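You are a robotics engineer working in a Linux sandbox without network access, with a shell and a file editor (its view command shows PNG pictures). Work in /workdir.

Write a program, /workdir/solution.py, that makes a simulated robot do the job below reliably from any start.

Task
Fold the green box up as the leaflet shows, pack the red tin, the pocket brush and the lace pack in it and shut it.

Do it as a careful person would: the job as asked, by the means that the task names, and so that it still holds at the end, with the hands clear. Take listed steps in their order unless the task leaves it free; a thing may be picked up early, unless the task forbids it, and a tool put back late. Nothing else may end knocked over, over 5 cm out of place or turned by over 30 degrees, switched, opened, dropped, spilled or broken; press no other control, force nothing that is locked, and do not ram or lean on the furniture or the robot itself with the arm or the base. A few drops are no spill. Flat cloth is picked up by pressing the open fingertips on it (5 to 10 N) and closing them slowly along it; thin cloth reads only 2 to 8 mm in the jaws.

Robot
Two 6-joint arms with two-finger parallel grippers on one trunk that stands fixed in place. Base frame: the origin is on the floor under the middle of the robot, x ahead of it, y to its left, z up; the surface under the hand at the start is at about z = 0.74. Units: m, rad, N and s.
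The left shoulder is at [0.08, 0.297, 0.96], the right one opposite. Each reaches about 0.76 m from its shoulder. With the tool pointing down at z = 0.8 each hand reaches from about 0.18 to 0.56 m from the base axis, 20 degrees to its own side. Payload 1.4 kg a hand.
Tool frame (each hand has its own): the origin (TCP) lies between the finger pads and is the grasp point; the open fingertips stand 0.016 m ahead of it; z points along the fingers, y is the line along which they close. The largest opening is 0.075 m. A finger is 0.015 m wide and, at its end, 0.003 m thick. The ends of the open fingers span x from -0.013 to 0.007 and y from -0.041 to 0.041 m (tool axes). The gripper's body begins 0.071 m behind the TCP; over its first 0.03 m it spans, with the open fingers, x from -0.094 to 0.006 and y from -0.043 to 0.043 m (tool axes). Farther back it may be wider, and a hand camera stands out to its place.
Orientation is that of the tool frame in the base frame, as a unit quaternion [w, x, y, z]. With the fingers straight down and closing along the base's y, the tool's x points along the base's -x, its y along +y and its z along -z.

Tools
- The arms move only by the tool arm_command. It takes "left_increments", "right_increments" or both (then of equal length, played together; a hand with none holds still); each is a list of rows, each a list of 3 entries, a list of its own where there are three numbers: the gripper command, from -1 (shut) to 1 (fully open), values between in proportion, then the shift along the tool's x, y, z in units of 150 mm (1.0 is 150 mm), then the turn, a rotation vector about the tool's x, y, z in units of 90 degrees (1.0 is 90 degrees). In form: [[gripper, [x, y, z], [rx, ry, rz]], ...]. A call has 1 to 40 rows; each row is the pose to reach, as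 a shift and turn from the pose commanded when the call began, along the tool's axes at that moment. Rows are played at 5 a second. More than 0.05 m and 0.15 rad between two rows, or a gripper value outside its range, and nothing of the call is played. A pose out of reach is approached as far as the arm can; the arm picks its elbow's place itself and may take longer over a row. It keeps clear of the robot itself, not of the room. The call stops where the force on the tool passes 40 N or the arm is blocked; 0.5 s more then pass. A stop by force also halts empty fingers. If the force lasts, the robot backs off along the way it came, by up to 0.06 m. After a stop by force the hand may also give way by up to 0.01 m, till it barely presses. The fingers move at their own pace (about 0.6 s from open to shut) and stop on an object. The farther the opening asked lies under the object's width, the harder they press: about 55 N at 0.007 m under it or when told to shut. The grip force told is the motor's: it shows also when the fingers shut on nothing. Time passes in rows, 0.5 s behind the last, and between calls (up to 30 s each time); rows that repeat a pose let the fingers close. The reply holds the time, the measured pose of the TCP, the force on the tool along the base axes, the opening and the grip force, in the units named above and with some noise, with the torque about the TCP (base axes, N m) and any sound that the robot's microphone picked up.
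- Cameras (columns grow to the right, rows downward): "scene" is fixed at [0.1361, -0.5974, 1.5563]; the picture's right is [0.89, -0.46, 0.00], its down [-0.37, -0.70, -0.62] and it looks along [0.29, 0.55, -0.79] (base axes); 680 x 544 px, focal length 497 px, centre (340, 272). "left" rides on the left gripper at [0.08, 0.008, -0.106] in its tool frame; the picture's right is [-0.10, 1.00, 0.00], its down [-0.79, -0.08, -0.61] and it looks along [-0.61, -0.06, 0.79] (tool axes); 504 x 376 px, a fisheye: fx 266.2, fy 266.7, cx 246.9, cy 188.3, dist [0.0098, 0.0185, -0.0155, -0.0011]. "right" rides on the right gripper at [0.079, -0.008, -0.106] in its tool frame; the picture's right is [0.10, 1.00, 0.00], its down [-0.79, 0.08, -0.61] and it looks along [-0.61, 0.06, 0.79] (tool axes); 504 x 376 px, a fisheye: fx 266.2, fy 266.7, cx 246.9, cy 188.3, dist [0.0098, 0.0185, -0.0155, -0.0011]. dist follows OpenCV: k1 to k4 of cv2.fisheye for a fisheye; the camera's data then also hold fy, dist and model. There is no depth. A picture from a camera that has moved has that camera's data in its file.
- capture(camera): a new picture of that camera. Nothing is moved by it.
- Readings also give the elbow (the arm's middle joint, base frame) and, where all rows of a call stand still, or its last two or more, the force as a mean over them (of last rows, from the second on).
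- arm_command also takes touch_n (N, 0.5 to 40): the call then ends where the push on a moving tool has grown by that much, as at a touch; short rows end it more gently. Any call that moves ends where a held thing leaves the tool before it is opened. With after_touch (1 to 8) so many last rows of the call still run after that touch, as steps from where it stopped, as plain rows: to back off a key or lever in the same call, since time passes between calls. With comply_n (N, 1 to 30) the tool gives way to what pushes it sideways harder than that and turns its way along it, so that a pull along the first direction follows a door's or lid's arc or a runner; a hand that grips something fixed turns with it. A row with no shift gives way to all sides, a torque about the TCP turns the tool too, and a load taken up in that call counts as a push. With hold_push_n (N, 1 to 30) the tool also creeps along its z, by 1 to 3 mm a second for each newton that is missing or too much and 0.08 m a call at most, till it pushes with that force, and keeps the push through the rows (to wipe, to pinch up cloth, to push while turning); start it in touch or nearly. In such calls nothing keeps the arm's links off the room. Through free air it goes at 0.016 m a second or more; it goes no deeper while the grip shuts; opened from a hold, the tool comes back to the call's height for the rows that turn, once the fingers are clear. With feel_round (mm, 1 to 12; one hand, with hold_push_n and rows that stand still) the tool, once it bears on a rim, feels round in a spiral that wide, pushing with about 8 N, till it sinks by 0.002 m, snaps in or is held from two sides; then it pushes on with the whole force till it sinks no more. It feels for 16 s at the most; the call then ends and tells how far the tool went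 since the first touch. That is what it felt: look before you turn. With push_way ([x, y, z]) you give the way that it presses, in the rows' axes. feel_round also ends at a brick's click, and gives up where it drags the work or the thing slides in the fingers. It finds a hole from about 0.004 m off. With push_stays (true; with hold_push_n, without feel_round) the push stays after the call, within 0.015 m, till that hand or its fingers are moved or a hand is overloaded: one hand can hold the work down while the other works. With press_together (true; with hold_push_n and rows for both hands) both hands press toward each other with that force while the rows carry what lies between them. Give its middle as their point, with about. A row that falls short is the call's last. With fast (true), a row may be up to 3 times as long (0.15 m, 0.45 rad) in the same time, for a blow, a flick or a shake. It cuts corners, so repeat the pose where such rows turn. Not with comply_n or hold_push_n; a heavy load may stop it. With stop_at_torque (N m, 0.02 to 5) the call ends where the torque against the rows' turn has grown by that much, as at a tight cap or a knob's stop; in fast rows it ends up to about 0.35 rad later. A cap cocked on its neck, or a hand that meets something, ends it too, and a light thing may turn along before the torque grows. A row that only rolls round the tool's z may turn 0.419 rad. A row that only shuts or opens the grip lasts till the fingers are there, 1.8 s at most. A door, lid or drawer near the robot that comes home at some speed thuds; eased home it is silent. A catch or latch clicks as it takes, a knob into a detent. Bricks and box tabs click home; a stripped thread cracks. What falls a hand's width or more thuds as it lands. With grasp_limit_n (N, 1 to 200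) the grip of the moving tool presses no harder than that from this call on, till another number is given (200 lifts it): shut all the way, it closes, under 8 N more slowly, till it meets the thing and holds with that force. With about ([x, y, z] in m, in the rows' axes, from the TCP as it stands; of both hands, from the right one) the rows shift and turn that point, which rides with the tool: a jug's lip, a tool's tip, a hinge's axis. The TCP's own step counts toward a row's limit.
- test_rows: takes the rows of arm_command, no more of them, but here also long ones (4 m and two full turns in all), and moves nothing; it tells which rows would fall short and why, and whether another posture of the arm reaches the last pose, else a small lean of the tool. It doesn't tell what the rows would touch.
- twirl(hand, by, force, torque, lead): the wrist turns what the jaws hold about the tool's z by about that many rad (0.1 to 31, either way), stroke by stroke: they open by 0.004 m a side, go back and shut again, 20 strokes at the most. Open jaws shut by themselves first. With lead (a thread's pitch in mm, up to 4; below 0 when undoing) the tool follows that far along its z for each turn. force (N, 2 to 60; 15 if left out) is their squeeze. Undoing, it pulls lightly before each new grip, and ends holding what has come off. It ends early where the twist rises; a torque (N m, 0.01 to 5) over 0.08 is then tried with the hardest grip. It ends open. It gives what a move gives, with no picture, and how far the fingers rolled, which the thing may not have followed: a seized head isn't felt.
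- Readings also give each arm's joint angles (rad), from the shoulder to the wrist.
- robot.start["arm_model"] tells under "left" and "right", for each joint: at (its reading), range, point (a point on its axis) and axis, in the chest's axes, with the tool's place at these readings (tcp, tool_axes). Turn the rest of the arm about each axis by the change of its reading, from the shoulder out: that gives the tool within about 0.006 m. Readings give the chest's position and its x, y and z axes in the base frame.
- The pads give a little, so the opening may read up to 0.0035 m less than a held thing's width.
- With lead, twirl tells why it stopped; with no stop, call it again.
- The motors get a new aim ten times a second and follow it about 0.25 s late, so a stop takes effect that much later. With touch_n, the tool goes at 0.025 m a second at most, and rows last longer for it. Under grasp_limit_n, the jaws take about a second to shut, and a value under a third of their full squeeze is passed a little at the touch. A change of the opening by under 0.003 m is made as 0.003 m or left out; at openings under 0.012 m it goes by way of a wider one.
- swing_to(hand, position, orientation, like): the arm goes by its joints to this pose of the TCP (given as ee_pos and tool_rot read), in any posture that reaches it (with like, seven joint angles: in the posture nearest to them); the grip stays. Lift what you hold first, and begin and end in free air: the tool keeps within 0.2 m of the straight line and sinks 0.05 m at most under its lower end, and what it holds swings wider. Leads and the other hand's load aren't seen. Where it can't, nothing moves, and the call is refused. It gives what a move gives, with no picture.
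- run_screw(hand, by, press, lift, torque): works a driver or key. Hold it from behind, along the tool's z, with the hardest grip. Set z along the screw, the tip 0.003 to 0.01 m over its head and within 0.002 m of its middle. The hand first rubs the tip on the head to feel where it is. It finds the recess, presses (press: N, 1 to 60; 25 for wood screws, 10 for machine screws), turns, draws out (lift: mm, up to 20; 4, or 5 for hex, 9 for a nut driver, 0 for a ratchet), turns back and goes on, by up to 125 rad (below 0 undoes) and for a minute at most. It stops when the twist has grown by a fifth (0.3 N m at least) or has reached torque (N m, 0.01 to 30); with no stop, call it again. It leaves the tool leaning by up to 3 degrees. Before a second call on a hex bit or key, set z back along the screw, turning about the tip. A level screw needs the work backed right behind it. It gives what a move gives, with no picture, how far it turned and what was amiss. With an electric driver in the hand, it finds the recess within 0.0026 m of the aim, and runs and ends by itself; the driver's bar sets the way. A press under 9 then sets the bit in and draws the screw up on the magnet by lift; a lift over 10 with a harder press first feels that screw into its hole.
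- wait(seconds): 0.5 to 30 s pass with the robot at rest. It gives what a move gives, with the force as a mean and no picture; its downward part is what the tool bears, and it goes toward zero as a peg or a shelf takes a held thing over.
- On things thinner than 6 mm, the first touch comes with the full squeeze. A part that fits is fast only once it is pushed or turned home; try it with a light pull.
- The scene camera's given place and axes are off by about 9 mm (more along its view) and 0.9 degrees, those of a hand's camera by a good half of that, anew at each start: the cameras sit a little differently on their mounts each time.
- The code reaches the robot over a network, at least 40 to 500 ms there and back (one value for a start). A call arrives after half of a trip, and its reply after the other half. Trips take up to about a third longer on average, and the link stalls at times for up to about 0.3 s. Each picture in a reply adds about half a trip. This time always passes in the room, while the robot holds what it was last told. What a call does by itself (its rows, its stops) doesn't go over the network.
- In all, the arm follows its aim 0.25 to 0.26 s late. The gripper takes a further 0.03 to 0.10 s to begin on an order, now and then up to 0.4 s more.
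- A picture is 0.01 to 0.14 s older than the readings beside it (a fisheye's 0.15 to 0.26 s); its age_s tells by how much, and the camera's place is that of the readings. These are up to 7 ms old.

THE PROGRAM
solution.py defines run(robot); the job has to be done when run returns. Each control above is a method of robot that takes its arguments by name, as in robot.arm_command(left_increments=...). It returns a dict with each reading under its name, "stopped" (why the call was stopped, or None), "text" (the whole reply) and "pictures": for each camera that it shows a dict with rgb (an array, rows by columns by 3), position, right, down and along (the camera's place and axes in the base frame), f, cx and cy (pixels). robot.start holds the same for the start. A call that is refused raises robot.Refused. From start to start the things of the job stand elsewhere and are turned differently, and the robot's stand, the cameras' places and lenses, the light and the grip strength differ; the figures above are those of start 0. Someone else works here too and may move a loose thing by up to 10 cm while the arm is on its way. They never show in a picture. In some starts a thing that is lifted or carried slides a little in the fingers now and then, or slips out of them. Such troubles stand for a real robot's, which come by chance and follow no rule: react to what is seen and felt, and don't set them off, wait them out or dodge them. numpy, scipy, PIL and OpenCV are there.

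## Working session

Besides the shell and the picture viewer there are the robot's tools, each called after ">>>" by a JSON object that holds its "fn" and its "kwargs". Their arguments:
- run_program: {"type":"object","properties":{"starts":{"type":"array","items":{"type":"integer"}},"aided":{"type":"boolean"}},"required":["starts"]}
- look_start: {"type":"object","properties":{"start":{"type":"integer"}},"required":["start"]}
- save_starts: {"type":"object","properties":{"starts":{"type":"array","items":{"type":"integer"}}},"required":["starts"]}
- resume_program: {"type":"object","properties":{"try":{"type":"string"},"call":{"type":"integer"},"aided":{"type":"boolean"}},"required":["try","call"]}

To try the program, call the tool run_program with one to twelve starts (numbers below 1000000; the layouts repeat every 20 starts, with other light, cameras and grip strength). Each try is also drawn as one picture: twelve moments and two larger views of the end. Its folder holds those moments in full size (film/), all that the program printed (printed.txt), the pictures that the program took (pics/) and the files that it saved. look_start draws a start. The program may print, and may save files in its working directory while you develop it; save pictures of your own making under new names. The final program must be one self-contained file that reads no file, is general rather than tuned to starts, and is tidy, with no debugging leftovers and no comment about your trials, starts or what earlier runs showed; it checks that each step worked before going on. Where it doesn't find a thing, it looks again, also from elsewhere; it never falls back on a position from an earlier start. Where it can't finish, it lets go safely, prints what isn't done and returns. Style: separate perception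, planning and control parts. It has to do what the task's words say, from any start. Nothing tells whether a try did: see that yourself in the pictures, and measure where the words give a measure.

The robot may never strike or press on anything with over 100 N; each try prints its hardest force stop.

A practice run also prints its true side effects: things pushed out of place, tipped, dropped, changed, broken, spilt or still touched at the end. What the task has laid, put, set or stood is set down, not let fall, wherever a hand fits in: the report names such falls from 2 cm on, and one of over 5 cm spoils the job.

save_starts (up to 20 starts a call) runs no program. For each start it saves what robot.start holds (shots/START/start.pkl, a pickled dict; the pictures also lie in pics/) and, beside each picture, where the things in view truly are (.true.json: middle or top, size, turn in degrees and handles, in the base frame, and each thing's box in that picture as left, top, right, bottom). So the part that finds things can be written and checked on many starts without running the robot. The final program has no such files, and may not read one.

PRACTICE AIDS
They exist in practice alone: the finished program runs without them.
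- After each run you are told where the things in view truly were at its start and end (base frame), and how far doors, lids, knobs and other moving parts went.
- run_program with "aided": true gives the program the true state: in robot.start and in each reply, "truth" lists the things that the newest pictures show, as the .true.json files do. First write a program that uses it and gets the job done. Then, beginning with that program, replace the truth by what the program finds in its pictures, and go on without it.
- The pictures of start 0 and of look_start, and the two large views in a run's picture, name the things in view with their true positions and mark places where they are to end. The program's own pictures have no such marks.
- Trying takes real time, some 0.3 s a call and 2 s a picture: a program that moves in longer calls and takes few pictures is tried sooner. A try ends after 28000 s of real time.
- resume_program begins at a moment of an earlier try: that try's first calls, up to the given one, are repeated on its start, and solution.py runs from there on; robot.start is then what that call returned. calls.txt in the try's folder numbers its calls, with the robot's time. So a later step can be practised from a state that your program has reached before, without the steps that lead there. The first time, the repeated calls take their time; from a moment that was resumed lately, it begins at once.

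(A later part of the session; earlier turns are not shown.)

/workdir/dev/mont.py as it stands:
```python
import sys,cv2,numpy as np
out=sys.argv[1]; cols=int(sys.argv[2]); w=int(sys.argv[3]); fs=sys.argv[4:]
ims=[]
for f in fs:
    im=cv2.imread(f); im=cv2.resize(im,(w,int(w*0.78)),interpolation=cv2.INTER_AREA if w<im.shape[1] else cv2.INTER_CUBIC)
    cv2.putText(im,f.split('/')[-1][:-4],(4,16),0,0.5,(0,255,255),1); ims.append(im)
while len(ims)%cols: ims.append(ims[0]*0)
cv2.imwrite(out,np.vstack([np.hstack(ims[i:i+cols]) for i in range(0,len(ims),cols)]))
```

```bash
cd /workdir && cat src/d_vision.py
```

```text
# =============================================================================
# Perception
# =============================================================================

FINGERTIP_MARKS = np.array([[6.4, -39, 16], [6.4, 39, 16]]) * MM


class View:
    """One picture with its lens and the best known pose of its camera."""

    def __init__(self, picture, name, tint=None):
        self.name, self.rgb = name, np.asarray(picture["rgb"])
        u, _, vt = np.linalg.svd(np.column_stack([picture["right"], picture["down"], picture["along"]]))
        self.given = self.pose = Pose(picture["position"], u @ vt)
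        self.focal = np.array([picture["f"], picture.get("fy", picture["f"])], float)
        self.centre = np.array([picture["cx"], picture["cy"]], float)
        self.lens = np.array(picture["dist"], float) if picture.get("model") == "fisheye" else None
        self.doubt = (0.02, 0.08)
        self.read = None
        self.blocked = np.zeros(self.rgb.shape[:2], np.float32)
        self.balance(self.table_tint() if tint is None else tint)

    def balance(self, tint):
        """Takes a colour cast out of the picture."""
        self.tint, self.colour = tint, (self.rgb / tint).astype(np.float32)
        r, g, b = self.colour.transpose(2, 0, 1)
        self.green = cv2.GaussianBlur(np.minimum(g - r, 2 * (g - b)) / (g + r + 14), (0, 0), 0.7)
        self.bright = cv2.GaussianBlur(np.ascontiguousarray(g), (0, 0), 0.6)

    def table_tint(self):
        """The colour in which the grey table shows."""
        pixels = self.project(grid((0.27, 0.6), (-0.55, 0.3), 0.01, TABLE_Z))
        colours = sample(self.rgb.astype(np.float32), pixels[self.shows(pixels)]) + 1
        tints = colours / colours[:, 1:2]
        tints = tints[(colours[:, 1] > 60) & (tints[:, 0] > 0.86) & (tints[:, 2] > 0.72)]
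        return np.median(tints, axis=0) if len(tints) > 30 else np.ones(3)

    def stretch(self, angle):
        a2 = angle * angle
        return 1 + a2 * (self.lens[0] + a2 * (self.lens[1] + a2 * (self.lens[2] + a2 * self.lens[3])))

    def project(self, points, pose=None):
        pose = pose or self.pose
        q = (np.asarray(points, float) - pose.p) @ pose.R
        if self.lens is None:
            return q[..., :2] / np.maximum(q[..., 2:], 1e-3) * self.focal + self.centre
        r = np.linalg.norm(q[..., :2], axis=-1) + 1e-12
        angle = np.minimum(np.arctan2(r, q[..., 2]), 1.5)
        return q[..., :2] * (angle * self.stretch(angle) / r)[..., None] * self.focal + self.centre

    def rays(self, pixels):
        m = (np.asarray(pixels, float) - self.centre) / self.focal
        r = np.linalg.norm(m, axis=-1) + 1e-12
        angle = np.arctan(r) if self.lens is None else np.minimum(r, 1.5)
        for _ in range(0 if self.lens is None else 5):
            angle = np.minimum(r / self.stretch(angle), 1.5)
        return np.concatenate([m * (np.sin(angle) / r)[..., None], np.cos(angle)[..., None]], -1) @ self.pose.R.T

    def block(self, centres, radii, own=False):
        """Marks the parts of the picture that some balls hide."""
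        if own:
            kept = np.r_[:FINGER_COUNT + 15]
            centres, radii = centres[kept], radii[kept] + np.where(kept < FINGER_COUNT, 2 * MM, 5 * MM)
        ring = np.radians(np.arange(0, 360, 30))
        ring = np.outer(np.cos(ring), self.pose.R[:, 0]) + np.outer(np.sin(ring), self.pose.R[:, 1])
        rims = self.project(centres[:, None] + ring * radii[:, None, None]).astype(np.int32)
        ahead = (centres - self.pose.p) @ self.pose.R[:, 2] > radii
        half = FINGER_COUNT // 2
        groups = [np.r_[:half], np.r_[half:2 * half], np.r_[2 * half:2 * half + 12]]
        groups += [np.r_[k - 1, k] for k in range(2 * half + 13, len(centres)) if k != 2 * half + 18]
        for group in groups:
            if ahead[group].any():
                cv2.fillConvexPoly(self.blocked, cv2.convexHull(rims[group[ahead[group]]].reshape(-1, 2)), 1.0)

    def block_slab(self, slab):
        """Marks the parts of the picture that the upper quarter of a level slab hides."""
        height, width = self.blocked.shape
        rays = self.rays(grid((1.5, width), (1.5, height), 4, 0)[..., :2]).transpose(1, 0, 2)
        eye = self.pose.p - slab.pose.p
        for level in (0.5, 1.0):
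            hits = eye + rays * (level * slab.half[2] - eye[2]) / np.minimum(rays[..., 2:], -1e-3)
            hidden = np.all(abs(hits[..., :2]) < slab.half[:2], -1) & (eye[2] > level * slab.half[2])
            self.blocked = np.maximum(self.blocked, cv2.resize(hidden.astype(np.float32), (width, height)))

    def shows(self, pixels, border=4):
        height, width = self.blocked.shape
        inside = np.all((pixels > border) & (pixels < np.array([width, height]) - 1 - border), -1)
        if self.lens is not None:
            inside &= np.linalg.norm((pixels - self.centre) / self.focal, axis=-1) < 1.06
        return inside & (sample(self.blocked, pixels) < 0.5)


def grid(xs, ys, step, z):
    x, y = np.meshgrid(np.arange(*xs, step), np.arange(*ys, step), indexing="ij")
    return np.stack([x, y, np.full(x.shape, z)], -1)


def sample(image, pixels):
    flat = np.asarray(pixels, np.float32).reshape(-1, 2)
    if not len(flat):
        return np.zeros(pixels.shape[:-1] + image.shape[2:], image.dtype)
    grid = np.resize(flat, (-(-len(flat) // 1024), 1024, 2))
    values = cv2.remap(image, grid[..., 0], grid[..., 1], cv2.INTER_LINEAR, borderMode=cv2.BORDER_REPLICATE)
    return values.reshape((-1,) + image.shape[2:])[:len(flat)].reshape(pixels.shape[:-1] + image.shape[2:])


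def find_fingertips(views):
    """Pixels of the two open fingertips, from pictures of one hand over changing backgrounds."""
    bright = np.percentile([view.bright for view in views], 85, axis=0).astype(np.float32)
    tips = []
    for u, v in np.round(views[0].project(views[0].read(FINGERTIP_MARKS), views[0].given)).astype(int):
        window = cv2.resize(bright[v - 35:v + 45, u - 45:u + 45], None, fx=4, fy=4, interpolation=cv2.INTER_CUBIC)
        dark = window < 0.55 * np.percentile(window, 5) + 0.45 * np.median(window[:80])
        _, labels, stats, _ = cv2.connectedComponentsWithStats(dark.astype(np.uint8))
        finger = labels == 1 + stats[1:, cv2.CC_STAT_AREA].argmax()
        top = np.flatnonzero(finger.sum(1) >= 8)[0]
        tips.append([(np.flatnonzero(finger[top + 8]).mean() + 0.5) / 4 - 45.5 + u, top / 4 - 35.5 + v])
    return np.array(tips)


class Outline:
    """Points on the box's edges in one view, matched to what the picture shows.

    Against the room an edge is a step from green to something else; against the box a cut edge is a brown line.
    """

    def __init__(self, view, box, reach):
        frames, parts = box.frames(), []
        for k, (name, frame) in enumerate(frames.items()):
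            xyz, out = EDGES[name]
            eye = frame.inverse()(view.pose.p)
            facing, side = np.sum((eye - xyz) * out, 1) / np.sum((eye - xyz) ** 2, 1), UP * np.sign(eye[2])
            rim = xyz + np.outer(np.where((facing > 0) & (out @ frame.R[2] < 0.5), -0.5 * MM, 1.5 * MM), side)
            parts.append((np.full(len(xyz), k), rim, xyz, frame(rim), frame(xyz), CUT[name] * facing * CARD * view.focal[0],
                          (out + np.outer(np.where(facing > 0, -0.1, 0.1), side)) @ frame.R.T,
                          out[:, [1, 0, 2]] * [-1, 1, 0] @ frame.R.T))
        panel, rim, middle, rims, middles, cut_width, outward, along = map(np.concatenate, zip(*parts))
        pixels = view.project(rims)
        tangent = view.project(rims + along * MM) - pixels
        normal = tangent[:, ::-1] * [1, -1] / (np.linalg.norm(tangent, axis=1)[:, None] + 1e-9)
        normal *= np.where(np.sum(normal * (view.project(rims + outward * MM) - pixels), 1) < 0, -1, 1)[:, None]

        def depth(chosen, aside):
            return cast(frames, view.pose.p, view.rays(pixels[chosen] + normal[chosen] * aside))[0]

        steps = np.flatnonzero(view.shows(pixels))
        lines = steps[(cut_width[steps] > 1.2) & (middles[steps, 2] > TABLE_Z + 9 * MM)]
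        for aside in (1.5, 4.0, 7.0):
            steps = steps[np.isinf(depth(steps, aside)) & view.shows(pixels[steps] + normal[steps] * aside)]
        lines = np.setdiff1d(lines, steps)
        steps = steps[abs(depth(steps, -4.0) - np.linalg.norm(rims[steps] - view.pose.p, axis=1)) < 0.025]
        pixels[lines] = view.project(middles[lines])
        for aside in (-4.0, 0.0, 4.0):
            behind = depth(lines, aside) - np.linalg.norm(middles[lines] - view.pose.p, axis=1)
            lines = lines[np.isfinite(behind) & (behind > (-8 if aside else -0.8) * MM)]
        kept = np.r_[steps, lines]
        found, shift = np.hstack([self.find_steps(view, pixels[steps], normal[steps], reach),
                                  self.find_lines(view, pixels[lines], normal[lines], reach)])
        found = found > 0
        self.view, self.expected, self.panel = view, len(kept), panel[kept[found]]
        self.local, self.normal = np.vstack([rim[steps], middle[lines]])[found], normal[kept[found]]
        self.target = pixels[kept[found]] + self.normal * shift[found, None]

    @staticmethod
    def find_steps(view, pixels, normal, reach):
        """The step from green to anything else that lies nearest along each normal."""
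        steps = np.arange(-reach - 3, reach + 3.1, 0.5)
        green, rows = sample(view.green, pixels[:, None] + normal[:, None] * steps[:, None]), np.arange(len(pixels))
        drop = np.where((green[:, :-6] > 0.12) & (green[:, 6:] < 0.1), green[:, :-6] - green[:, 6:], 0)
        drop *= np.exp(-0.5 * (steps[3:-3] / reach) ** 2)
        best = drop.argmax(1)
        window = best[:, None] + np.arange(6)
        weight = np.maximum(green[:, :-1] - green[:, 1:], 0)[rows[:, None], window] ** 2 + 1e-12
        shift = np.sum(weight * (steps[window] + 0.25), 1) / weight.sum(1) + 0.4
        edge = pixels + normal * shift[:, None]
        contrast = np.log((sample(view.bright, edge + normal * 3.5) + 7) / (sample(view.bright, edge - normal * 3) + 7))
        return (drop[rows, best] > 0.08) & (contrast > -0.55) & view.shows(edge + normal * 2), shift + 0.55 * contrast

    @staticmethod
    def find_lines(view, pixels, normal, reach):
        """The thin line between green faces that lies nearest along each normal."""
        steps = np.arange(-reach - 4, reach + 4.1, 0.5)
        green, rows = sample(view.green, pixels[:, None] + normal[:, None] * steps[:, None]), np.arange(len(pixels))
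        flanks = np.minimum(np.minimum(green[:, :-16], green[:, 16:]), 0.17)
        dip = np.where(flanks > 0.07, flanks - green[:, 8:-8], 0) * np.exp(-0.5 * (steps[8:-8] / reach) ** 2)
        best = dip.argmax(1)
        window = best[:, None] + np.arange(3, 14)
        weight = np.maximum(flanks[rows, best, None] - green[rows[:, None], window], 0) ** 2 + 1e-12
        return dip[rows, best] > 0.05, np.sum(weight * steps[window], 1) / weight.sum(1)

    def linearise(self, box, free):
        """Pixel errors and their slopes by the box's pose, the free hinges and the camera's pose."""
        frames, view = box.frames(), self.view
        R = np.array([frame.R for frame in frames.values()])[self.panel]
        points = np.einsum("nij,nj->ni", R, self.local) + np.array([frame.p for frame in frames.values()])[self.panel]
        pixels = view.project(points)
        slope = np.column_stack([np.sum((view.project(points + step) - pixels) * self.normal, 1) / 1e-5
                                 for step in np.eye(3) * 1e-5])
        by_box = [slope, np.cross(points - box.pose.p, slope)]
        for name in free:
            moved = np.array([name in hinges_above(other) for other in frames])[self.panel]
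            frame, panel = frames[name], PANELS[name]
            by_box.append((np.cross(points - frame(panel.pivot), slope) @ frame.R @ panel.axis * moved)[:, None])
        by_camera = -np.hstack([slope, np.cross(points - view.pose.p, slope)])
        return np.sum((pixels - self.target) * self.normal, 1), np.hstack(by_box), by_camera


class Fit:
    """Adjusts a box (and, a little, the cameras) until its outline lies on the edges in the views."""

    def __init__(self, views, box, slide, hinges=None, reaches=(16, 10, 6, 4, 3), tip=1e-4):
        hinges = hinges or {}
        self.views, self.free = [copy.copy(view) for view in views], list(hinges)
        spread = np.r_[slide, slide, tip / 10, tip, tip, slide * 8, np.radians(list(hinges.values())),
                       np.repeat([view.doubt for view in views], 3)]
        own = 6 + len(hinges)
        x = np.zeros(len(spread))

        def apply():
            self.box = Box(box.pose.nudged(x[:6]), box.angles | {
                name: box.angles[name] + math.degrees(change) for name, change in zip(hinges, x[6:own])})
            for k, view in enumerate(self.views):
                view.pose = views[k].pose.nudged(x[own + 6 * k:own + 6 * k + 6])

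        apply()
        for reach in reaches:
            self.outlines = [Outline(view, self.box, reach) for view in self.views]
            noise = max(reach / 5, 0.5)
            for _ in range(3):
                self.information, gradient, self.errors = np.diag(spread ** -2.0), x / spread ** 2, []
                for k, outline in enumerate(self.outlines):
                    error, by_box, by_camera = outline.linearise(self.box, self.free)
                    slopes = np.zeros((len(error), len(x)))
                    slopes[:, :own], slopes[:, own + 6 * k:own + 6 * k + 6] = by_box, by_camera
                    weighted = slopes.T / (2 * noise * (1 + (error / noise) ** 2)) ** 2
                    self.information += weighted @ slopes
                    gradient += weighted @ error
                    self.errors.append(error)
                x = x - np.linalg.solve(self.information, gradient)
                apply()
        self.covariance = np.linalg.inv(self.information)
        self.doubt = dict(zip(hinges, np.degrees(np.sqrt(np.diag(self.covariance)[6:own]))))
        self.matched = sum(np.sum(abs(error) < 1.5) for error in self.errors)
        self.expected = sum(outline.expected for outline in self.outlines)
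        self.sound = self.matched > max(0.58 * self.expected, 80)


def search_box(views, box):
    """The box at the coarse pose, within a hand's breadth of its own, at which it covers the green in the pictures."""
    frames, pose = box.frames(), box.pose
    within, without = (np.vstack([frame(EDGES[name][0][::3] + EDGES[name][1][::3] * out) for name, frame in frames.items()])
                       for out in (-7 * MM, 9 * MM))
    shifts = grid((-0.14, 0.141), (-0.14, 0.141), 0.01, 0).reshape(-1, 1, 3)
    best = (-np.inf, pose)
    for yaw in range(-42, 43, 6):
        turned, scores = Pose.hinge(pose.p, UP * math.radians(yaw)), 0
        for view in views:
            free = without[np.isinf(cast(frames, view.pose.p, without - view.pose.p)[0])]
            for points, weight in ((within, 1), (free, -1.5)):
                scores += weight * votes([view], turned(points) + shifts, lambda view: (view.green > 0.1) - 0.5).sum(1)
        best = max(best, (scores.max(), (turned @ pose).shifted(shifts[scores.argmax(), 0])), key=lambda found: found[0])
    return Box(best[1], box.angles)


class Shading:
    """Counts the pixels of a view that speak against a state of the box. Card is green, and dark where it stands."""

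    def __init__(self, view, box):
        height, width = view.green.shape
        pixels = grid((0, width), (0, height), 4 if view.name in HANDS else 3, 0)[..., :2].reshape(-1, 2).astype(float)
        pixels = pixels[view.shows(pixels)]
        rays = view.rays(pixels)
        aside = box.pose.inverse()(view.pose.p + rays * ((TABLE_Z + 0.03 - view.pose.p[2]) / np.minimum(rays[:, 2:], -1e-3)))
        near = (np.all(abs(aside[:, :2] - [0, 0.07]) < [0.19, 0.31], 1)
                | (np.linalg.norm(np.cross(box.at(0, 80, 70) - view.pose.p, rays), axis=1) < 0.19))
        self.origin, self.rays = view.pose.p, rays[near]
        green, bright = sample(view.green, pixels[near]) > 0.1, sample(view.bright, pixels[near])
        bright = bright / np.percentile(bright[green], 85) if green.any() else bright
        foreign = ~green * np.clip(bright, 0.1, 1)
        self.costs = green * 1.0, foreign + green * (bright > 0.75) * 0.7, foreign

    def cast(self, frames):
        return cast(frames, self.origin, self.rays)

    def cost(self, frames, rest=(np.inf, 0)):
        """`rest` is what was cast for the other panels."""
        depth, upness = self.cast(frames)
        upness = np.where(depth < rest[0], upness, rest[1])
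        room, steep, level = self.costs
        share = np.clip((upness - 0.1) / 0.2, 0, 1)
        return np.where(np.isinf(np.minimum(depth, rest[0])), room, steep + share * (level - steep)).sum()


def search_hinge(shadings, box, name):
    """The angle of a hinge that suits the pictures best, and by how much it beats the present one."""
    moved = family(name)
    rests = [shading.cast({key: frame for key, frame in box.frames().items() if key not in moved}) for shading in shadings]
    angles, costs = [box.angles[name], *range(-48 if "ear" in title(name) else 0, 101, 8)], []
    for angle in angles:
        frames = {key: frame for key, frame in box.folded({name: angle}).frames().items() if key in moved}
        costs.append(sum(shading.cost(frames, rest) for shading, rest in zip(shadings, rests)))
    return angles[np.argmin(costs)], costs[0] - min(costs)


def track(views, guesses, worked, fixed):
    """The best fit of the box after some hinges were worked on, starting from guesses and searching where they fail."""
    def fit(box, reaches=(16, 10, 6, 4, 3)):
        loose = {name: 3 for name in HINGES if abs(box.angles[name]) > 8} | dict.fromkeys(worked, 12)
        return Fit(views, box, 0.008, {name: loose[name] for name in loose if name not in fixed}, reaches)

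    def better(*rivals):
        serious = [found for found in rivals if found.matched >= 0.6 * max(rival.matched for rival in rivals)]
        return min(serious, key=lambda found: sum(shading.cost(found.box.frames()) for shading in shadings)
                   - found.matched - 15 * (found is rivals[0]))

    fits = [fit(guess) for guess in guesses]
    if not any(found.sound for found in fits):
        fits += [fit(search_box(views, guess)) for guess in guesses]
    shadings = [Shading(view, max(fits, key=lambda found: found.matched).box) for view in views]
    best = better(*fits)
    for name in HINGES:
        angle, gain = (0, 0) if name in fixed else search_hinge(shadings, best.box, name)
        if gain > (20 if name in worked else 60) and abs(angle - best.box.angles[name]) > 10:
            best = better(best, fit(best.box.folded({name: angle}), (10, 6, 4, 3)))
    return best


def calibrate(views, blank):
    """Both arms' errors and the blank's pose, from hand pictures of the flat blank; None if too few of them show it."""
    sights, marks = [], []
    for view in views:
        fit = Fit([view], blank, 1e-5, reaches=(40, 30, 24, 16, 10, 6, 4, 3))
        if fit.matched >= 50 and fit.matched > 0.45 * fit.expected:
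            noise = fit.covariance[6:, 6:] + np.diag([0.5 * MM] * 3 + [0.002] * 3) ** 2
            sights.append((view, Posture(view.name, view.read), blank.pose.inverse() @ fit.views[0].pose,
                           np.linalg.cholesky(np.linalg.inv(noise)).T))
    for hand in HANDS:
        own = [view for view in views if view.name == hand]
        if sum(sight[0].name == hand for sight in sights) < 3:
            return None
        marks.append((own[0], find_fingertips(own)))

    def unpack(x):
        return ({hand: Calibration(hand, Calibration.MEAN + own * Calibration.SPREAD)
                 for hand, own in zip(HANDS, x[4:].reshape(2, -1))},
                blank.pose.nudged(np.r_[x[:2] * 0.03, x[2] * 0.3 * MM, 0, 0, x[3] * 0.1]))

    def residuals(x):
        arms, pose = unpack(x)
        out = [x]
        for view, posture, seen, weight in sights:
            arm = arms[view.name]
            camera = arm.true(view.read, posture) @ arm.mount(view.read.inverse() @ view.given)
            out.append(weight @ camera.minus(pose @ seen))
        for view, tips in marks:
            mount = arms[view.name].mount(view.read.inverse() @ view.given)
            out.append((view.project(FINGERTIP_MARKS, mount) - tips).ravel() / 0.5)
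        return np.concatenate(out)

    solution = least_squares(residuals, np.zeros(4 + 2 * len(Calibration.MEAN)), max_nfev=6)
    solution = least_squares(residuals, solution.x, loss="soft_l1", f_scale=2.0, max_nfev=6)
    arms, pose = unpack(solution.x)
    return arms, Box(pose)


def stirred(before, after):
    """Whether the card has moved between two pictures from one place."""
    greens = np.array([before.green, after.green]) * (before.blocked + after.blocked < 0.5)
    changed = (greens.max(0) > 0.12) & (greens.min(0) < 0.04)
    return cv2.erode(changed.astype(np.uint8), None).sum() > 50 + 0.025 * np.sum(greens[0] > 0.12)


def match_shape(ground, evidence, inside, yaws):
    """The place and yaw at which a shape covers the most evidence on a grid, and its mean evidence there."""
    cell, spectrum = ground[1, 0, 0] - ground[0, 0, 0], np.fft.rfft2(evidence)
    offsets = np.stack(np.meshgrid(*[np.fft.fftfreq(size, 1 / (size * cell)) for size in evidence.shape], indexing="ij"), -1)
    best = (-np.inf, None)
    for yaw in yaws:
        shape = inside(offsets @ turn(UP, yaw)[:2, :2])
        score = np.fft.irfft2(spectrum * np.conj(np.fft.rfft2(shape)), evidence.shape) / np.sum(shape > 0)
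        if score.max() > best[0]:
            best = (score.max(), Pose.planar(*ground[np.unravel_index(score.argmax(), score.shape)], yaw))
    return best


def votes(views, ground, judge):
    """What the views that show each point of a grid say about it, added up."""
    total = np.zeros(ground.shape[:-1])
    for view in views:
        pixels = view.project(ground)
        seen = view.shows(pixels) & ((ground - view.pose.p) @ view.pose.R[:, 2] > 0.05)
        total += seen * sample(judge(view).astype(np.float32), pixels)
    return total


def search_blank(views):
    """A coarse pose of the flat blank, or None."""
    def inside(points):
        near, shape = np.linalg.norm(points, axis=-1) < 0.37, np.zeros(points.shape[:-1])
        shape[near] = np.min([panel.beyond(points[near]) for panel in PANELS.values()], 0) < 2 * MM
        return shape

    ground = grid((-0.36, 1.175), (-0.84, 0.695), 0.006, TABLE_Z)
    evidence = votes(views, ground, lambda view: np.where(view.green > 0.12, 1.0, np.where(view.bright > 70, -0.6, -0.05)))
    score, pose = match_shape(ground, evidence, inside, range(0, 360, 4))
    return Box(pose) if score > 0.5 else None


def find_board(views):
    """The pose of the top of the wooden board on which the goods lie, or None."""
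    def coloured(view):
        red, blue = view.colour[..., 0], view.colour[..., 2]
        return np.where((abs(red - blue) > 0.13 * (red + blue + 20)) & (view.green < 0.05), 1.0, -0.7)

    ground = grid((0.0, 1.023), (-0.42, 0.603), 0.004, TABLE_Z + BOARD[2])
    score, pose = match_shape(ground, np.clip(votes(views, ground, coloured), -1, 1),
                              lambda points: np.all(abs(points) < BOARD[:2] / 2 - [0, BOARD_LABEL / 2], -1), range(0, 180, 3))
    return pose if score > 0.35 else None


def likeness(view, name, on_wood):
    """How well each pixel's colour suits an item, from 0 to 1."""
    red, green, blue = view.colour.transpose(2, 0, 1)
    ruddy, warm = (red - green) / (red + green + 10), (red - blue) / (red + blue + 10)
    grade = {"red tin": (ruddy - 0.17) / 0.08 * (ruddy > 0.62 * warm),
             "pocket brush": (warm - (0.21 if on_wood else 0.1)) / 0.14 * (ruddy < 0.58 * warm) * (ruddy > 0.2 * warm),
             "lace pack": (-warm - 0.06) / 0.1 * (blue > 1.15 * green)}[name]
    return np.clip(grade, 0, 1) * (view.colour.max(2) > 14)


def find_item(view, name, near, box, board):
    """The pose of an item that lies within a quarter metre of a point, or None."""
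    half = GOODS[name] / 2

    def shape(points):
        beyond = np.linalg.norm(points, axis=-1) - half[0] if name == "red tin" else (abs(points) - half[:2]).max(-1)
        return np.clip(-beyond / (5 * MM), -0.7, 1) * (beyond < 12 * MM)

    top = grid(near[0] + np.array([-0.256, 0.255]), near[1] + np.array([-0.256, 0.255]), 2 * MM, TABLE_Z + 2 * half[2])
    off_board = (abs(board.inverse()(top)) - BOARD / 2)[..., :2].max(-1)
    top[..., 2] += BOARD[2] * (off_board < 5 * MM)
    rays = (top - view.pose.p).reshape(-1, 3)
    lengths = np.linalg.norm(rays, axis=1)
    clear = (cast(box.frames(), view.pose.p, rays)[0] > 1) & ((rays[:, 2] < -0.5 * lengths) | (lengths < 0.26))
    seen = clear.reshape(top.shape[:2]) & view.shows(view.project(top))
    levels = np.array([top, top - UP * 1.2 * half[2]])
    layers = np.where(off_board < 0.05, votes([view], levels, lambda view: likeness(view, name, True)),
                      votes([view], levels, lambda view: likeness(view, name, False)))
    evidence = np.where(seen, 0.5 * layers[0] + 0.5 * layers.min(0), 0.25)
    score, pose = match_shape(top, evidence, shape, [0] if name == "red tin" else range(0, 180, 4))
    return pose.shifted(-UP * half[2]) if score > 0.28 else None


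def find_leaflet(views):
    """The middle of the leaflet's foot (x into the sheet, z up along it), found by its rows of green figures; or None."""
    columns = (152, 55, -43, -146)
    figures = [(y, z) for y in columns for z in (140, 227)] + [(105, 55), (-93, 46)]
    gaps = [(y, z) for y in (103, 5, -93) for z in (165, 255)] + [(y, 50) for y in (175, 25, -30, -160)]
    step, across = 6 * MM, np.arange(-110, 111)
    heights = sorted({z for _, z in figures + gaps})
    sheet = np.array([[(0, y * step, z * MM) for y in across] for z in heights])
    planes = [Pose.planar(x, -0.15, TABLE_Z, yaw) @ Pose(R=turn((0, 1, 0), LEAFLET_LEAN))
              for x in np.arange(0.45, 0.85, 0.008) for yaw in range(-36, 37, 4)]
    evidence = votes(views, np.array([plane(sheet) for plane in planes]), lambda view: np.where(view.green > 0.04, 1.0, -1.0))

    def mean(spots):
        return np.mean([np.roll(evidence[:, heights.index(z)], -round(y * MM / step), 1) for y, z in spots], 0)

    scores = (mean(figures) - mean(gaps))[:, 35:-35]
    plane, shift = np.unravel_index(scores.argmax(), scores.shape)
    return planes[plane] @ Pose((0, across[35 + shift] * step, 0)) if scores.max() > 2.0 else None
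```

```bash
cd /workdir && ls runs/075_start40/pics/*.png | sed 's/.*\///' | sort -n | tail -95 | head -36 | tr '\n' ' '; cd runs/075_start40/pics; python3 /workdir/dev/mont.py /tmp/m.png 4 420 $(ls *.png | grep -v scene | sort -n | awk -F_ '$1>800 && $1<915' | tail -16)
```

```text
736_right.png 745_right.png 746_scene.png 749_right.png 754_left.png 759_right.png 769_right.png 770_scene.png 773_right.png 777_left.png 782_right.png 799_right.png 800_scene.png 803_right.png 807_left.png 810_left.png 813_left.png 816_left.png 822_left.png 831_right.png 835_left.png 839_left.png 845_left.png 853_right.png 857_left.png 860_left.png 866_left.png 874_right.png 878_right.png 880_right.png 881_scene.png 884_right.png 885_scene.png 888_right.png 891_right.png 899_right.png 
```

View /tmp/m.png

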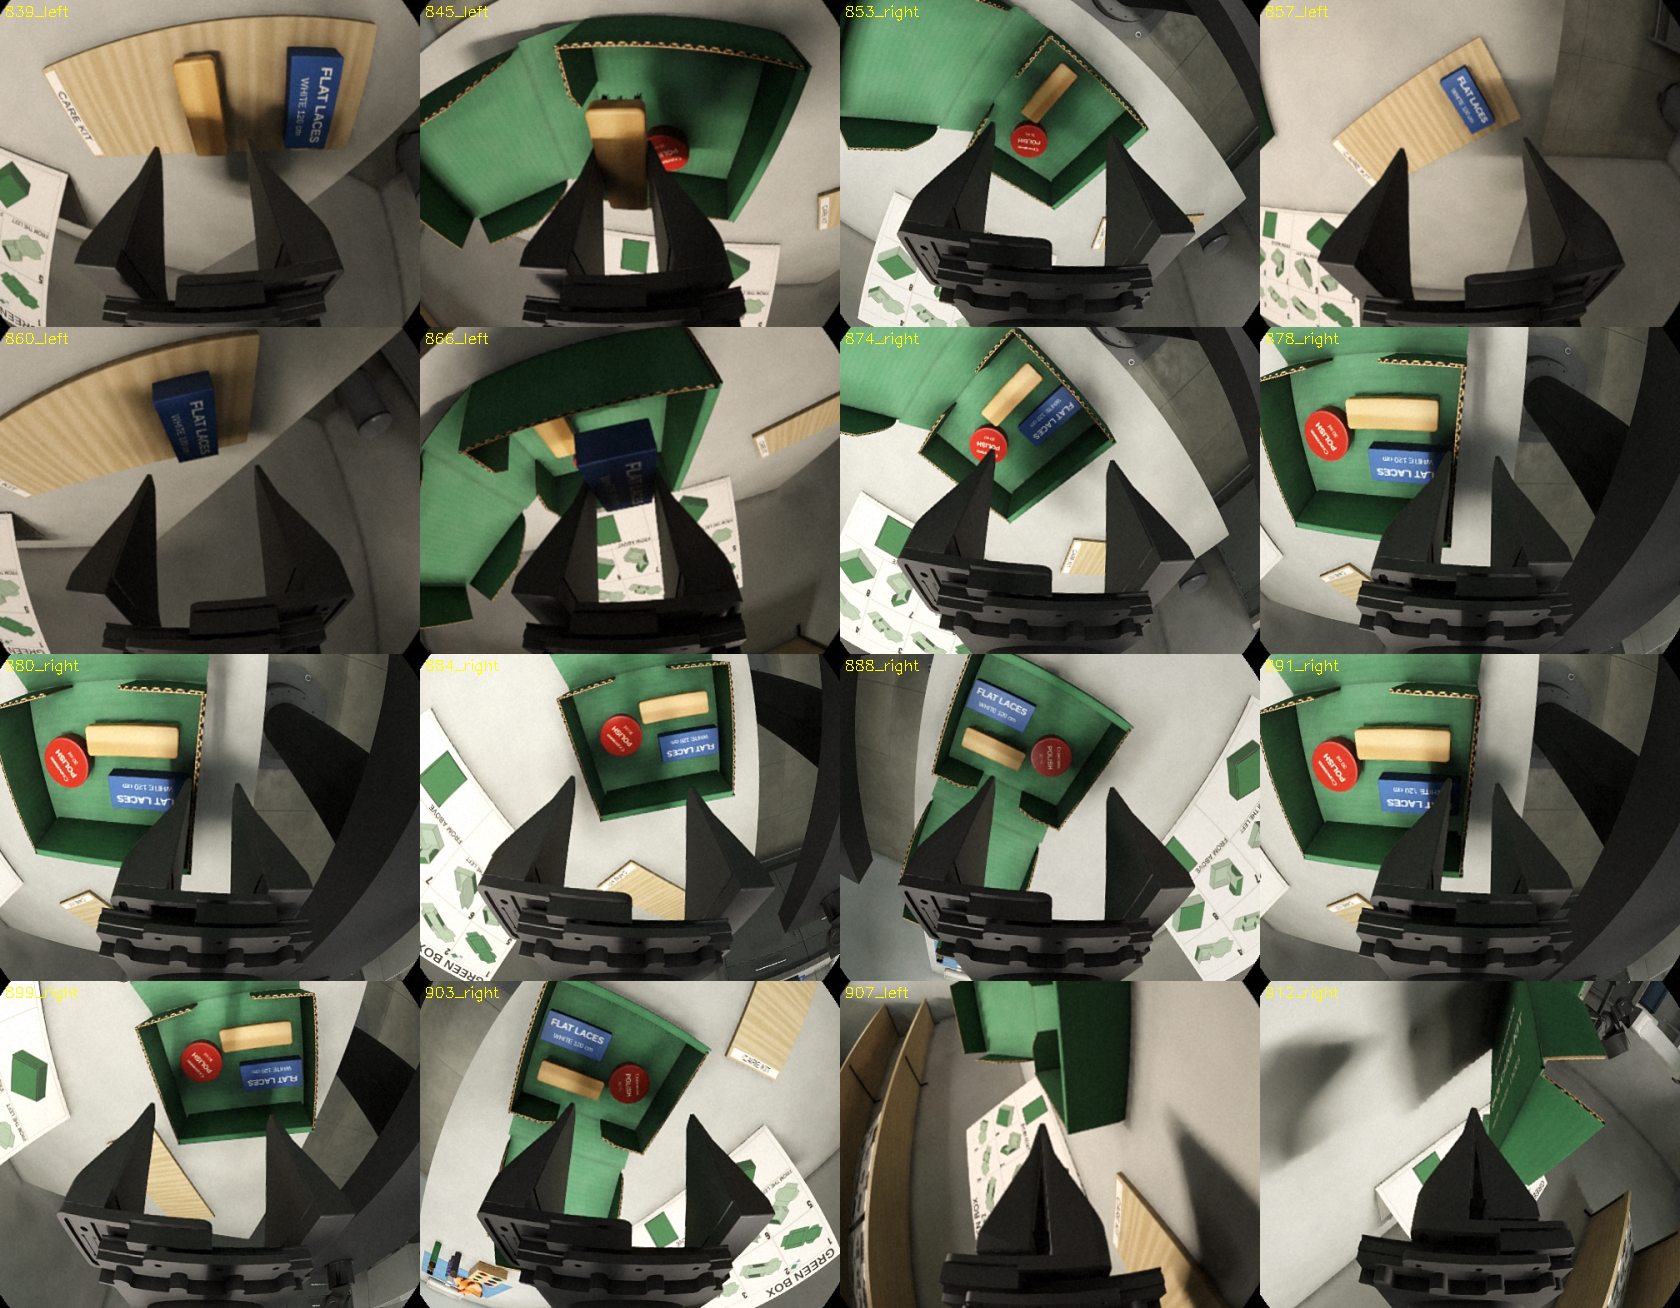

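```bash
cd /workdir && ls shots | tr '\n' ' '; cat src/h_control.py | sed -n 1,188p
```

```text
0 1 10 11 12 13 14 15 16 17 18 19 2 3 4 40 41 46 5 50 53 54 57 58 6 7 8 9 # =============================================================================
# Control
# =============================================================================

class Arms:
    """Both arms, moved by true tool poses in the base frame."""

    def __init__(self, robot):
        self.robot, self.reply = robot, robot.start
        self.calibration = {hand: Calibration(hand) for hand in HANDS}
        self.commanded = {hand: self.read(hand) for hand in HANDS}
        self.way = {hand: Way(self.pose(hand), self.gap(hand)) for hand in HANDS}
        self.effort = {hand: np.zeros(3) for hand in HANDS}
        self.adrift, self.carrying, self.clicks = set(), dict.fromkeys(HANDS, False), 0

    def read(self, hand):
        return Pose.from_quaternion(self.reply[hand + "_ee_pos"], self.reply[hand + "_tool_rot"])

    def pose(self, hand):
        return self.calibration[hand].true(self.read(hand))

    def gap(self, hand):
        return self.reply[hand + "_finger_gap"]

    def lag(self, hand):
        """From where a hand's fingertips are to where they should be."""
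        tip = np.array(TIP) * MM
        return self.way[hand].pose(tip) - self.pose(hand)(tip)

    def holding(self, hand):
        return self.gap(hand) > 10 * MM

    def recalibrate(self, calibration):
        self.calibration = calibration
        for hand in HANDS:
            self.way[hand] = Way(calibration[hand].true(self.commanded[hand]), self.way[hand].opening)

    def command(self, hand, way, rounds=3):
        """The motor pose that holds a waypoint: the soft joints are wound up to give its wrench."""
        read = self.calibration[hand].read(way.pose, rounds)
        if not way.wrench.any():
            return read
        posture = Posture(hand, read)
        return posture.turned(read, posture.torques(way.wrench, read.p) / JOINT_STIFFNESS)

    def rows(self, hand, path):
        start = self.commanded[hand]
        return [[-1.0 if self.carrying[hand] else min(1.0, max(-1.0, 2 * way.opening / MAX_GAP - 1)),
                 (start.R.T @ (pose.p - start.p) / 0.15).tolist(),
                 (rotation_vector(start.R.T @ pose.R) / (math.pi / 2)).tolist()] for pose, way in path]

    def interpolate(self, hand, ways, speed):
        path = [(self.commanded[hand], self.way[hand])]
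        for way in ways:
            begin = path[-1][1]
            changes = np.array([way.pose.minus(begin.pose), self.command(hand, way).minus(path[-1][0])])
            count = max(1, math.ceil(np.linalg.norm(changes[:, :3], axis=1).max() / (speed * MM) - 1e-6),
                        math.ceil(np.linalg.norm(changes[:, 3:], axis=1).max() / min(0.135, speed / 100)))
            for share in np.arange(1, count + 1) / count:
                between = Way(begin.pose.towards(way.pose, share), begin.opening + (way.opening - begin.opening) * share,
                              begin.wrench + (way.wrench - begin.wrench) * share)
                path.append((self.command(hand, between), between))
        return path[1:]

    def move(self, ways, speed=42, **options):
        """Moves the hands through their waypoints together. Returns why it stopped, if it did."""
        paths = {hand: self.interpolate(hand, own, speed) for hand, own in ways.items()}
        count = max(map(len, paths.values()))
        paths = {hand: path + path[-1:] * (count - len(path)) for hand, path in paths.items()}
        for first in range(0, count, 40):
            part = {hand: path[first:first + 40] for hand, path in paths.items()}
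            self.reply = self.robot.arm_command(
                **{hand + "_increments": self.rows(hand, path) for hand, path in part.items()}, **options)
            stopped, text, idle = self.reply["stopped"], self.reply["text"], dict(self.way)
            self.clicks += "".join(re.findall(r"heard:.*", text)).count("click")
            short = re.search(r"hand out of reach.*?row (\d+).*", text)
            for hand, path in part.items():
                self.commanded[hand], self.way[hand] = path[int(short[1]) - 1 if short else -1]
            if stopped or short:
                self.adrift.update(HANDS)
            for hand in HANDS if stopped else ():
                self.commanded[hand], self.way[hand] = self.read(hand), Way(self.pose(hand), self.way[hand].opening)
            slipped = re.search(r"stopped in row (\d+).*left the tool", text)
            if slipped and not short:
                left = {hand: [way for _, way in path[first + int(slipped[1]) - 1:]] for hand, path in paths.items()}
                return self.move({hand: [way] for hand, way in idle.items() if way.wrench.any()} | left, speed, **options)
            if stopped or short:
                return stopped or short[0]
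        return None

    def follow(self, hand, ways, speed, limit, settle=0.0, **options):
        """Moves a hand from waypoint to waypoint, adding the force (up to `limit`) that keeps its tips on the path."""
        for count, way in enumerate(ways + ways[-1:] * (6 if settle else 0)):
            stopped = self.move({hand: [way.pushing(self.effort[hand])]}, speed, **options)
            if stopped:
                return stopped
            error = self.lag(hand)
            spent = np.linalg.norm(self.effort[hand]) > 0.99 * limit
            if count >= len(ways) - 1 and (np.linalg.norm(error) < settle * MM or spent):
                break
            effort = self.effort[hand] + 0.8 * Posture(hand, self.read(hand)).stiffness(way.pose(np.array(TIP) * MM)) @ error
            self.effort[hand] = effort * min(1.0, limit / np.linalg.norm(effort))
        return None

    def click_home(self, hand, ways, speed, **options):
        """Moves a hand from waypoint to waypoint until both tabs have clicked."""
        for way in ways:
            stopped = None if self.clicks >= 2 else self.move({hand: [way, way]}, speed, **options)
            if stopped:
                return stopped
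        return None

    def let_go(self, hand):
        """Eases a hand off whatever it holds or presses."""
        here, self.carrying[hand] = Way(self.pose(hand), min(self.gap(hand) + 0.02, MAX_GAP)), False
        self.move({hand: [here, here, here.backed(30), here.backed(40).raised(30)]}, 12, grasp_limit_n=200)

    def travel(self, hand, ways):
        """Moves a hand through free air, and makes sure of its commanded pose if that was in doubt."""
        stopped = self.move({hand: ways})
        pose = self.commanded[hand]
        if not stopped and (hand in self.adrift or np.linalg.norm(self.read(hand).p - pose.p) > 6 * MM):
            try:
                self.reply = self.robot.swing_to(hand=hand, position=pose.p.tolist(), orientation=pose.quaternion(),
                                                 like=list(self.reply[hand + "_joint angles"]))
                self.adrift.discard(hand)
            except self.robot.Refused:
                pass
        return stopped

    def wait(self, seconds):
        self.reply = self.robot.wait(seconds=seconds)

    def play(self, hand, strokes):
        """Plays strokes until one is stopped. Returns why, if one was."""
        for stroke in strokes:
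            self.carrying[hand] = stroke.carrying
            if stroke.firm:
                stopped = self.follow(hand, stroke.ways, stroke.speed, stroke.firm, **stroke.options)
            elif stroke.until_click:
                stopped = self.click_home(hand, stroke.ways, stroke.speed, **stroke.options)
            else:
                stopped, self.effort[hand] = self.move({hand: stroke.ways}, stroke.speed, **stroke.options), np.zeros(3)
            if stopped or np.linalg.norm(self.lag(hand)) > stroke.within * MM:
                if stroke.retreat:
                    self.move({hand: stroke.retreat}, 12)
                return stopped or "off its path"
            if stroke.hold:
                self.wait(stroke.hold)
        return None


class Cameras:
    """Takes pictures, with what is known of each camera's place and colour cast."""

    def __init__(self, arms):
        self.arms, self.tints, self.scene = arms, {}, None

    def view(self, name, picture):
        view, arms = View(picture, name, self.tints.get(name)), self.arms
        if name in HANDS:
            view.read = arms.read(name)
        self.place(view)
        view.block_slab(ROBOT_PLATE)
        for hand in HANDS:
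            view.block(*arm_balls(hand, arms.pose(hand), arms.gap(hand)), own=hand == name)
        return view

    def learn_tints(self, views):
        """Settles each camera's colour cast as the median over some views."""
        self.tints = {name: np.median([view.tint for view in views if view.name == name], axis=0)
                      for name in {view.name for view in views}}
        for view in views:
            view.balance(self.tints[view.name])

    def place(self, view):
        if view.name in HANDS:
            arm = self.arms.calibration[view.name]
            view.pose = arm.true(view.read) @ arm.mount(view.read.inverse() @ view.given)
        if self.scene:
            view.pose, view.doubt = (view.pose, (MM, 0.004)) if view.name in HANDS else (self.scene, (MM, 0.001))

    def look(self, name):
        if name in HANDS:
            self.arms.wait(0.5)
        return self.view(name, self.arms.robot.capture(camera=name)["pictures"][name])
```

>>> {"fn": "save_starts", "kwargs": {"starts": [40,41,46,50,53,54]}}

```text
shots/40: start.pkl, pics/000_scene.true.json, pics/000_right.true.json, pics/000_left.true.json
shots/41: start.pkl, pics/000_scene.true.json, pics/000_right.true.json, pics/000_left.true.json
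shots/46: start.pkl, pics/000_scene.true.json, pics/000_right.true.json, pics/000_left.true.json
shots/50: start.pkl, pics/000_scene.true.json, pics/000_right.true.json, pics/000_left.true.json
shots/53: start.pkl, pics/000_scene.true.json, pics/000_right.true.json, pics/000_left.true.json
shots/54: start.pkl, pics/000_scene.true.json, pics/000_right.true.json, pics/000_left.true.json
```

```bash
cd /workdir && cat dev/harness.py | head -120; grep -h -i -E "lace|brush|tin" runs/073_start25/log.txt | tail -14; cat runs/075_start40/printed.txt
```

```text
import pickle, os, re, sys, time, glob
np.set_printoptions(precision=1,suppress=True,linewidth=200)
class Spy:
    """dev wrapper: prints unusual reply lines, collects truth"""
    def __init__(s,robot):
        s._r=robot; s.start=robot.start; s.Refused=robot.Refused; s.truth={}; s.n=0; s._note(robot.start)
    def _note(s,rep):
        for t in rep.get('truth') or []: s.truth[t['name']]=t
        s.fresh=[t['name'] for t in rep.get('truth') or []]
    def __getattr__(s,name):
        def f(**k):
            rep=getattr(s._r,name)(**k); s._note(rep); s.n+=1
            if name!='capture':
                for l in rep['text'].split('\n'):
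                    if not re.match(r'(stops so far|left_|right_|chest|time_s|(left|right) joints allow)',l): log('  !',s.n,name,l[:200])
            return rep
        return f
Arms.force=lambda self,hand:np.array(self.reply.get(hand+'_mean force',self.reply[hand+'_contact_force']))
def log(*a):
    with open('log.txt','a') as f: print(*a,file=f)
def ckname(r): return '/workdir/ck/%.1f_%s.pkl'%(r['time_s'],'_'.join('%.3f'%v for v in r['left_ee_pos']+r['right_ee_pos']))
def enc(o):
    if isinstance(o,Pose): return ('Pose',o.p,o.R)
    if isinstance(o,Box): return ('Box',enc(o.pose),o.angles)
    if isinstance(o,Slab): return ('Slab',enc(o.pose),o.half*2)
    if isinstance(o,dict): return {k:enc(v) for k,v in o.items()}
    if isinstance(o,list): return [enc(v) for v in o]
    return o
def dec(o):
    if isinstance(o,tuple) and isinstance(o[0],str) and o[0] in('Pose','Box','Slab'): return Pose(o[1],o[2]) if o[0]=='Pose' else {'Box':Box,'Slab':Slab}[o[0]](dec(o[1]),o[2])
    if isinstance(o,dict): return {k:dec(v) for k,v in o.items()}
    if isinstance(o,list): return [dec(v) for v in o]
    return o
def overlay(view,box,name=None):
    im=np.ascontiguousarray(view.rgb[...,::-1]).copy(); im=cv2.resize(im,None,fx=1.5,fy=1.5)
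    im[cv2.resize(view.blocked,None,fx=1.5,fy=1.5)>.5,0]|=64
    for n,f in box.frames().items():
        P=f(EDGES[n][0]); uv=view.project(P); d=np.linalg.norm(P-view.pose.p,axis=1); vis=cast(box.frames(),view.pose.p,(P-view.pose.p)/d[:,None])[0]>d-.005
        for u,v in zip(uv,vis):
            if v and abs(u).max()<2000: cv2.circle(im,(int((u[0]*1.5+.25)*16),int((u[1]*1.5+.25)*16)),16,(0,0,255),-1,shift=4)
    if name: cv2.imwrite(name,im)
    return im
NAMES={'front':'front wall','rim':'wall top','inner':'inner wall','back':'back wall','lid':'lid','flap':'lid flap'}
for _s,_n in((1,'right'),(-1,'left')): NAMES|={('side',_s):_n+' side',('front ear',_s):_n+' front ear',('back ear',_s):_n+' back ear',('wing',_s):_n+' lid wing'}
def tangles(robot):
    out={k:robot.truth['green box '+n]['now'] for k,n in NAMES.items() if 'green box '+n in robot.truth}
    for n,t in robot.truth.items():
        if 'flap' in n and 'now' in t: out['flap']=t['now']
    return out
def short(n): return n[:2] if isinstance(n,str) else ''.join(w[0] for w in n[0].split())+'+-'[n[1]<0]
def astr(a,ref=None): return ' '.join('%s%.0f'%(short(k),v) for k,v in a.items() if abs(v-(ref[k] if ref else 0))>1.5)
def pstr(p): return '(%.0f,%.0f,%.0f)'%(p.p[0]*1000,p.p[1]*1000,p.yaw()%360)
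def encview(v): return {a:enc(b) if a!='blocked' else np.packbits(b>.5) for a,b in v.__dict__.items() if a in('name','given','pose','focal','centre','lens','doubt','read','blocked','tint')}|{'png':cv2.imencode('.png',v.rgb)[1]}
def decview(d):
    v=View.__new__(View); v.__dict__.update(dec(d)); v.rgb=cv2.imdecode(d['png'],1); v.blocked=np.unpackbits(d['blocked']).reshape(v.rgb.shape[:2]).astype(np.float32); v.balance(v.tint)
    v.block_slab(ROBOT_PLATE)
    return v
def load(f):
    d=pickle.load(open(f,'rb')); vs=d.pop('views'); return dec(d)|{'views':[decview(v) for v in vs]}
STEPS='survey raise_sides turn_ears roll_front crease_lid raise_back pack shut'.split()
class Dev(Job):
    """logging, checkpoints and dumps"""
    def __init__(s,robot):
        robot.start.setdefault('pictures',{}).setdefault('scene',{'position':[0,0,2]})
        s.robot=Spy(robot); super().__init__(s.robot); s.step=0; s.off=np.zeros(6); s.count=0; s.tag=''; look=s.cameras.look
        def spy(n): s.seen=look(n); return s.seen
        play=s.arms.play
        def pl(h,S):
            r=play(h,S)
            if r: log('  stopped',h,r[:40],s.arms.lag(h)*1000)
            return r
        s.arms.play=pl
        s.cameras.look=spy
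    def save(s):
        A=s.arms; A.wait(.5)
        d=dict(cal={h:c.values for h,c in A.calibration.items()},cmd=enc(A.commanded),way={h:(enc(w.pose),w.opening,w.wrench) for h,w in A.way.items()},n=s.robot.n,truth=s.robot.truth,
               own=enc({k:v for k,v in s.__dict__.items() if k not in('robot','arms','cameras','planner','seen')}),box=enc(s.box),slabs=enc(s.planner.slabs),tints=s.cameras.tints,scene=enc(s.cameras.scene),clicks=A.clicks)
        pickle.dump(d,open(ckname(A.reply),'wb')); return s.robot.n
    def restore(s,f=None):
        A=s.arms
        if f is None:
            if s.robot.start['time_s']<1: return
            f=ckname(s.robot.start)
            if not os.path.exists(f):
                key=lambda n:np.array([float(v) for v in n[12:-4].split('_')]); f=min(glob.glob('/workdir/ck/*'),key=lambda n:np.abs((key(n)-key(f))*[.001,1,1,1,1,1,1]).sum()); print('nearest ck',f)
        d=pickle.load(open(f,'rb')); s.robot.n=d['n']; s.robot.truth=d['truth']; A.clicks=d['clicks']
        A.calibration={h:Calibration(h,v if len(v)==18 else np.r_[v[:10],0,0,v[10:]]) for h,v in d['cal'].items()}; A.commanded=dec(d['cmd']); A.way={h:Way(dec(w[0]),*w[1:]) for h,w in d['way'].items()}
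        s.__dict__.update(dec(d['own'])); s.planner.set_box(dec(d['box'])); s.planner.slabs=dec(d['slabs']); s.cameras.tints=d['tints']; s.cameras.scene=dec(d['scene'])
    def dump(s,kind,views,**k):
        s.count+=1; pickle.dump(enc(dict(tag=s.tag,true=tangles(s.robot),truth=s.robot.truth,off=s.off,slabs=s.planner.slabs,board=s.board)|k)|dict(views=[encview(v) for v in views]),open('%s%03d.pkl'%(kind,s.count),'wb'))
    def true_pose(s):
        tb=s.robot.truth['green box']; return Pose.planar(*tb['centre'][:2],.74,tb['yaw'])
    def map_table(s,views):
        if not s.cameras.scene: return super().map_table(views)
        if 'green box' in s.robot.truth: s.off=s.box.pose.minus(s.true_pose())
        s.dump('sur',views,box=s.box); super().map_table(views); L=s.planner.slabs.get('leaflet')
        log('survey',len(views),'box',pstr(s.box.pose),'off',s.off*[1e3,1e3,1e3,57,57,57],'board',s.board and pstr(s.board),'leaflet',L and pstr(L.pose@Pose((-.045,0,-.1275))))
    def perform(s,plan):
        a=plan.option.arguments; s.tag='%s %s r%.2f p%.2f#%d%s'%(plan.action.name,plan.hand[0],plan.rating,plan.option.penalty,plan.action.options.index(plan.option),' pin' if plan.pin else '')
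        return super().perform(plan)
    def observe(s,hand,worked,*outcomes):
        old=s.box; t0=s.arms.reply['time_s']; LAST.clear()
        try: super().observe(hand,worked,*outcomes)
        finally:
            if LAST: s.dump('obs',LAST['views'],box=LAST['guesses'][0],prev=old,hinges=worked,fixed=s.locked,fit=LAST['fit'].box)
        d=(outcomes[0] if outcomes else old).pose.inverse()@s.box.pose; tb=s.robot.truth.get('green box',{}); tr=tangles(s.robot); F=LAST['fit']
        err=' '.join('%s%.0f'%(short(k),tr[k]) for k in tr if abs(s.box.angles[k]-tr[k])>(2.5 if k==worked[0] else 6))
        log('%d t%.0f o%d %s: %s%s | v%d %.2f at %s d %s %.1f%s'%(s.save(),s.arms.reply['time_s'],s.count,s.tag,astr(s.box.angles,old.angles),err and ' TRUE '+err,len(LAST['views']),F.matched/F.expected,pstr(s.box.pose),np.round(d.p[:2]*1000).astype(int),d.yaw(),' TILT %s'%tb['tilt'] if tb.get('tilt',0)>1 else '')); s.tag=''
    def drift(s,hand):
        r=super().drift(hand); s.dump('app',[s.seen],box=s.box); T=s.arms.pose(hand); s.tag+=' ~%s'%('MOVED' if r is None else '%.0f'%(1000*T.apart(r@T,.05))); return r
    def find(s,name):
        try: super().find(name)
        finally: s.dump('goo',[s.seen],box=s.box)
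        log(s.save(),'t%.0f o%d goods'%(s.arms.reply['time_s'],s.count),name,s.box.pose.inverse()(s.planner.slabs[name].pose.p)*1000,s.robot.truth.get(name,{}).get('tilt'))
    def item_drift(s,hand,name):
        p=s.planner.slabs[name].pose; r=super().item_drift(hand,name); s.dump('gap',[s.seen],box=s.box); log('  item drift',r and '%.0f'%(1000*p.apart(r@p,.04))); return r
    def transfer(s,name,taking,grip):
        log('  transfer',taking.action.name,taking.hand,'%.2f'%taking.worth,taking.option.arguments[-3:]); return super().transfer(name,taking,grip)
Aided=Dev
```

```bash
cd /workdir && for r in runs/06[6-9]* runs/07[0-3]*; do [ -f $r/log.txt ] || continue; echo -n "${r#runs/}: "; for n in "red tin" "pocket brush" "lace pack"; do grep "goods $n" $r/log.txt | tail -1 | sed -E 's/.*\[ *([-0-9.]+) +([-0-9.]+) .*/(\1,\2)/' | tr '\n' ' '; done; grep " fold " $r/log.txt | grep -oE "w[+-][0-9]+" | tr '\n' ' '; grep -c "press shut" $r/log.txt; done
```

```text
068_start37: (-49.9,-7.4) (13.5,29.8) (14.1,-20.7) 0
069_start22: (-42.3,3.8) (18.9,26.7) (12.1,-22.2) w+94 w-100 w-97 0
069_start23: (-50.,7.6) (27.4,29.9) (28.9,-19.3) w+96 w-96 w-93 0
069_start24: (-44.,1.8) (26.1,32.3) (25.2,-21.8) w+91 w-99 w-96 0
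069_start25: (-56.1,2.7) (27.5,30.4) (19.1,-22.6) w+96 w-94 0
069_start27: (-51.5,6.5) (22.8,28.5) (18.5,-22.4) w+95 w-92 w-88 0
069_start28: (-53.5,5.2) (26.2,33.5) (19.9,-20.1) w+94 w-98 w-94 0
069_start29: (-42.3,5.4) (24.5,33.1) (14.9,-22.7) w+97 w+94 w-96 w-94 0
069_start32: (-49.2,6.4) (28.2,29.6) (31.1,-19.6) w+98 w+95 w-94 0
069_start35: (-51.8,4.1) (23.1,30.2) (26.1,-24.2) w+96 w-99 w-96 0
069_start36: (-51.8,5.3) (30.8,32.5) (29.1,-20.5) w+94 w-94 0
069_start39: (-44.3,8.8) (29.7,30.9) (32.3,-20.8) w+96 w-97 0
069_start51: (-43.5,3.5) (28.8,30.4) (28.8,-21.8) w+95 w-97 w-94 0
071_start30: 0
072_start25: 0
073_start25: 0
```

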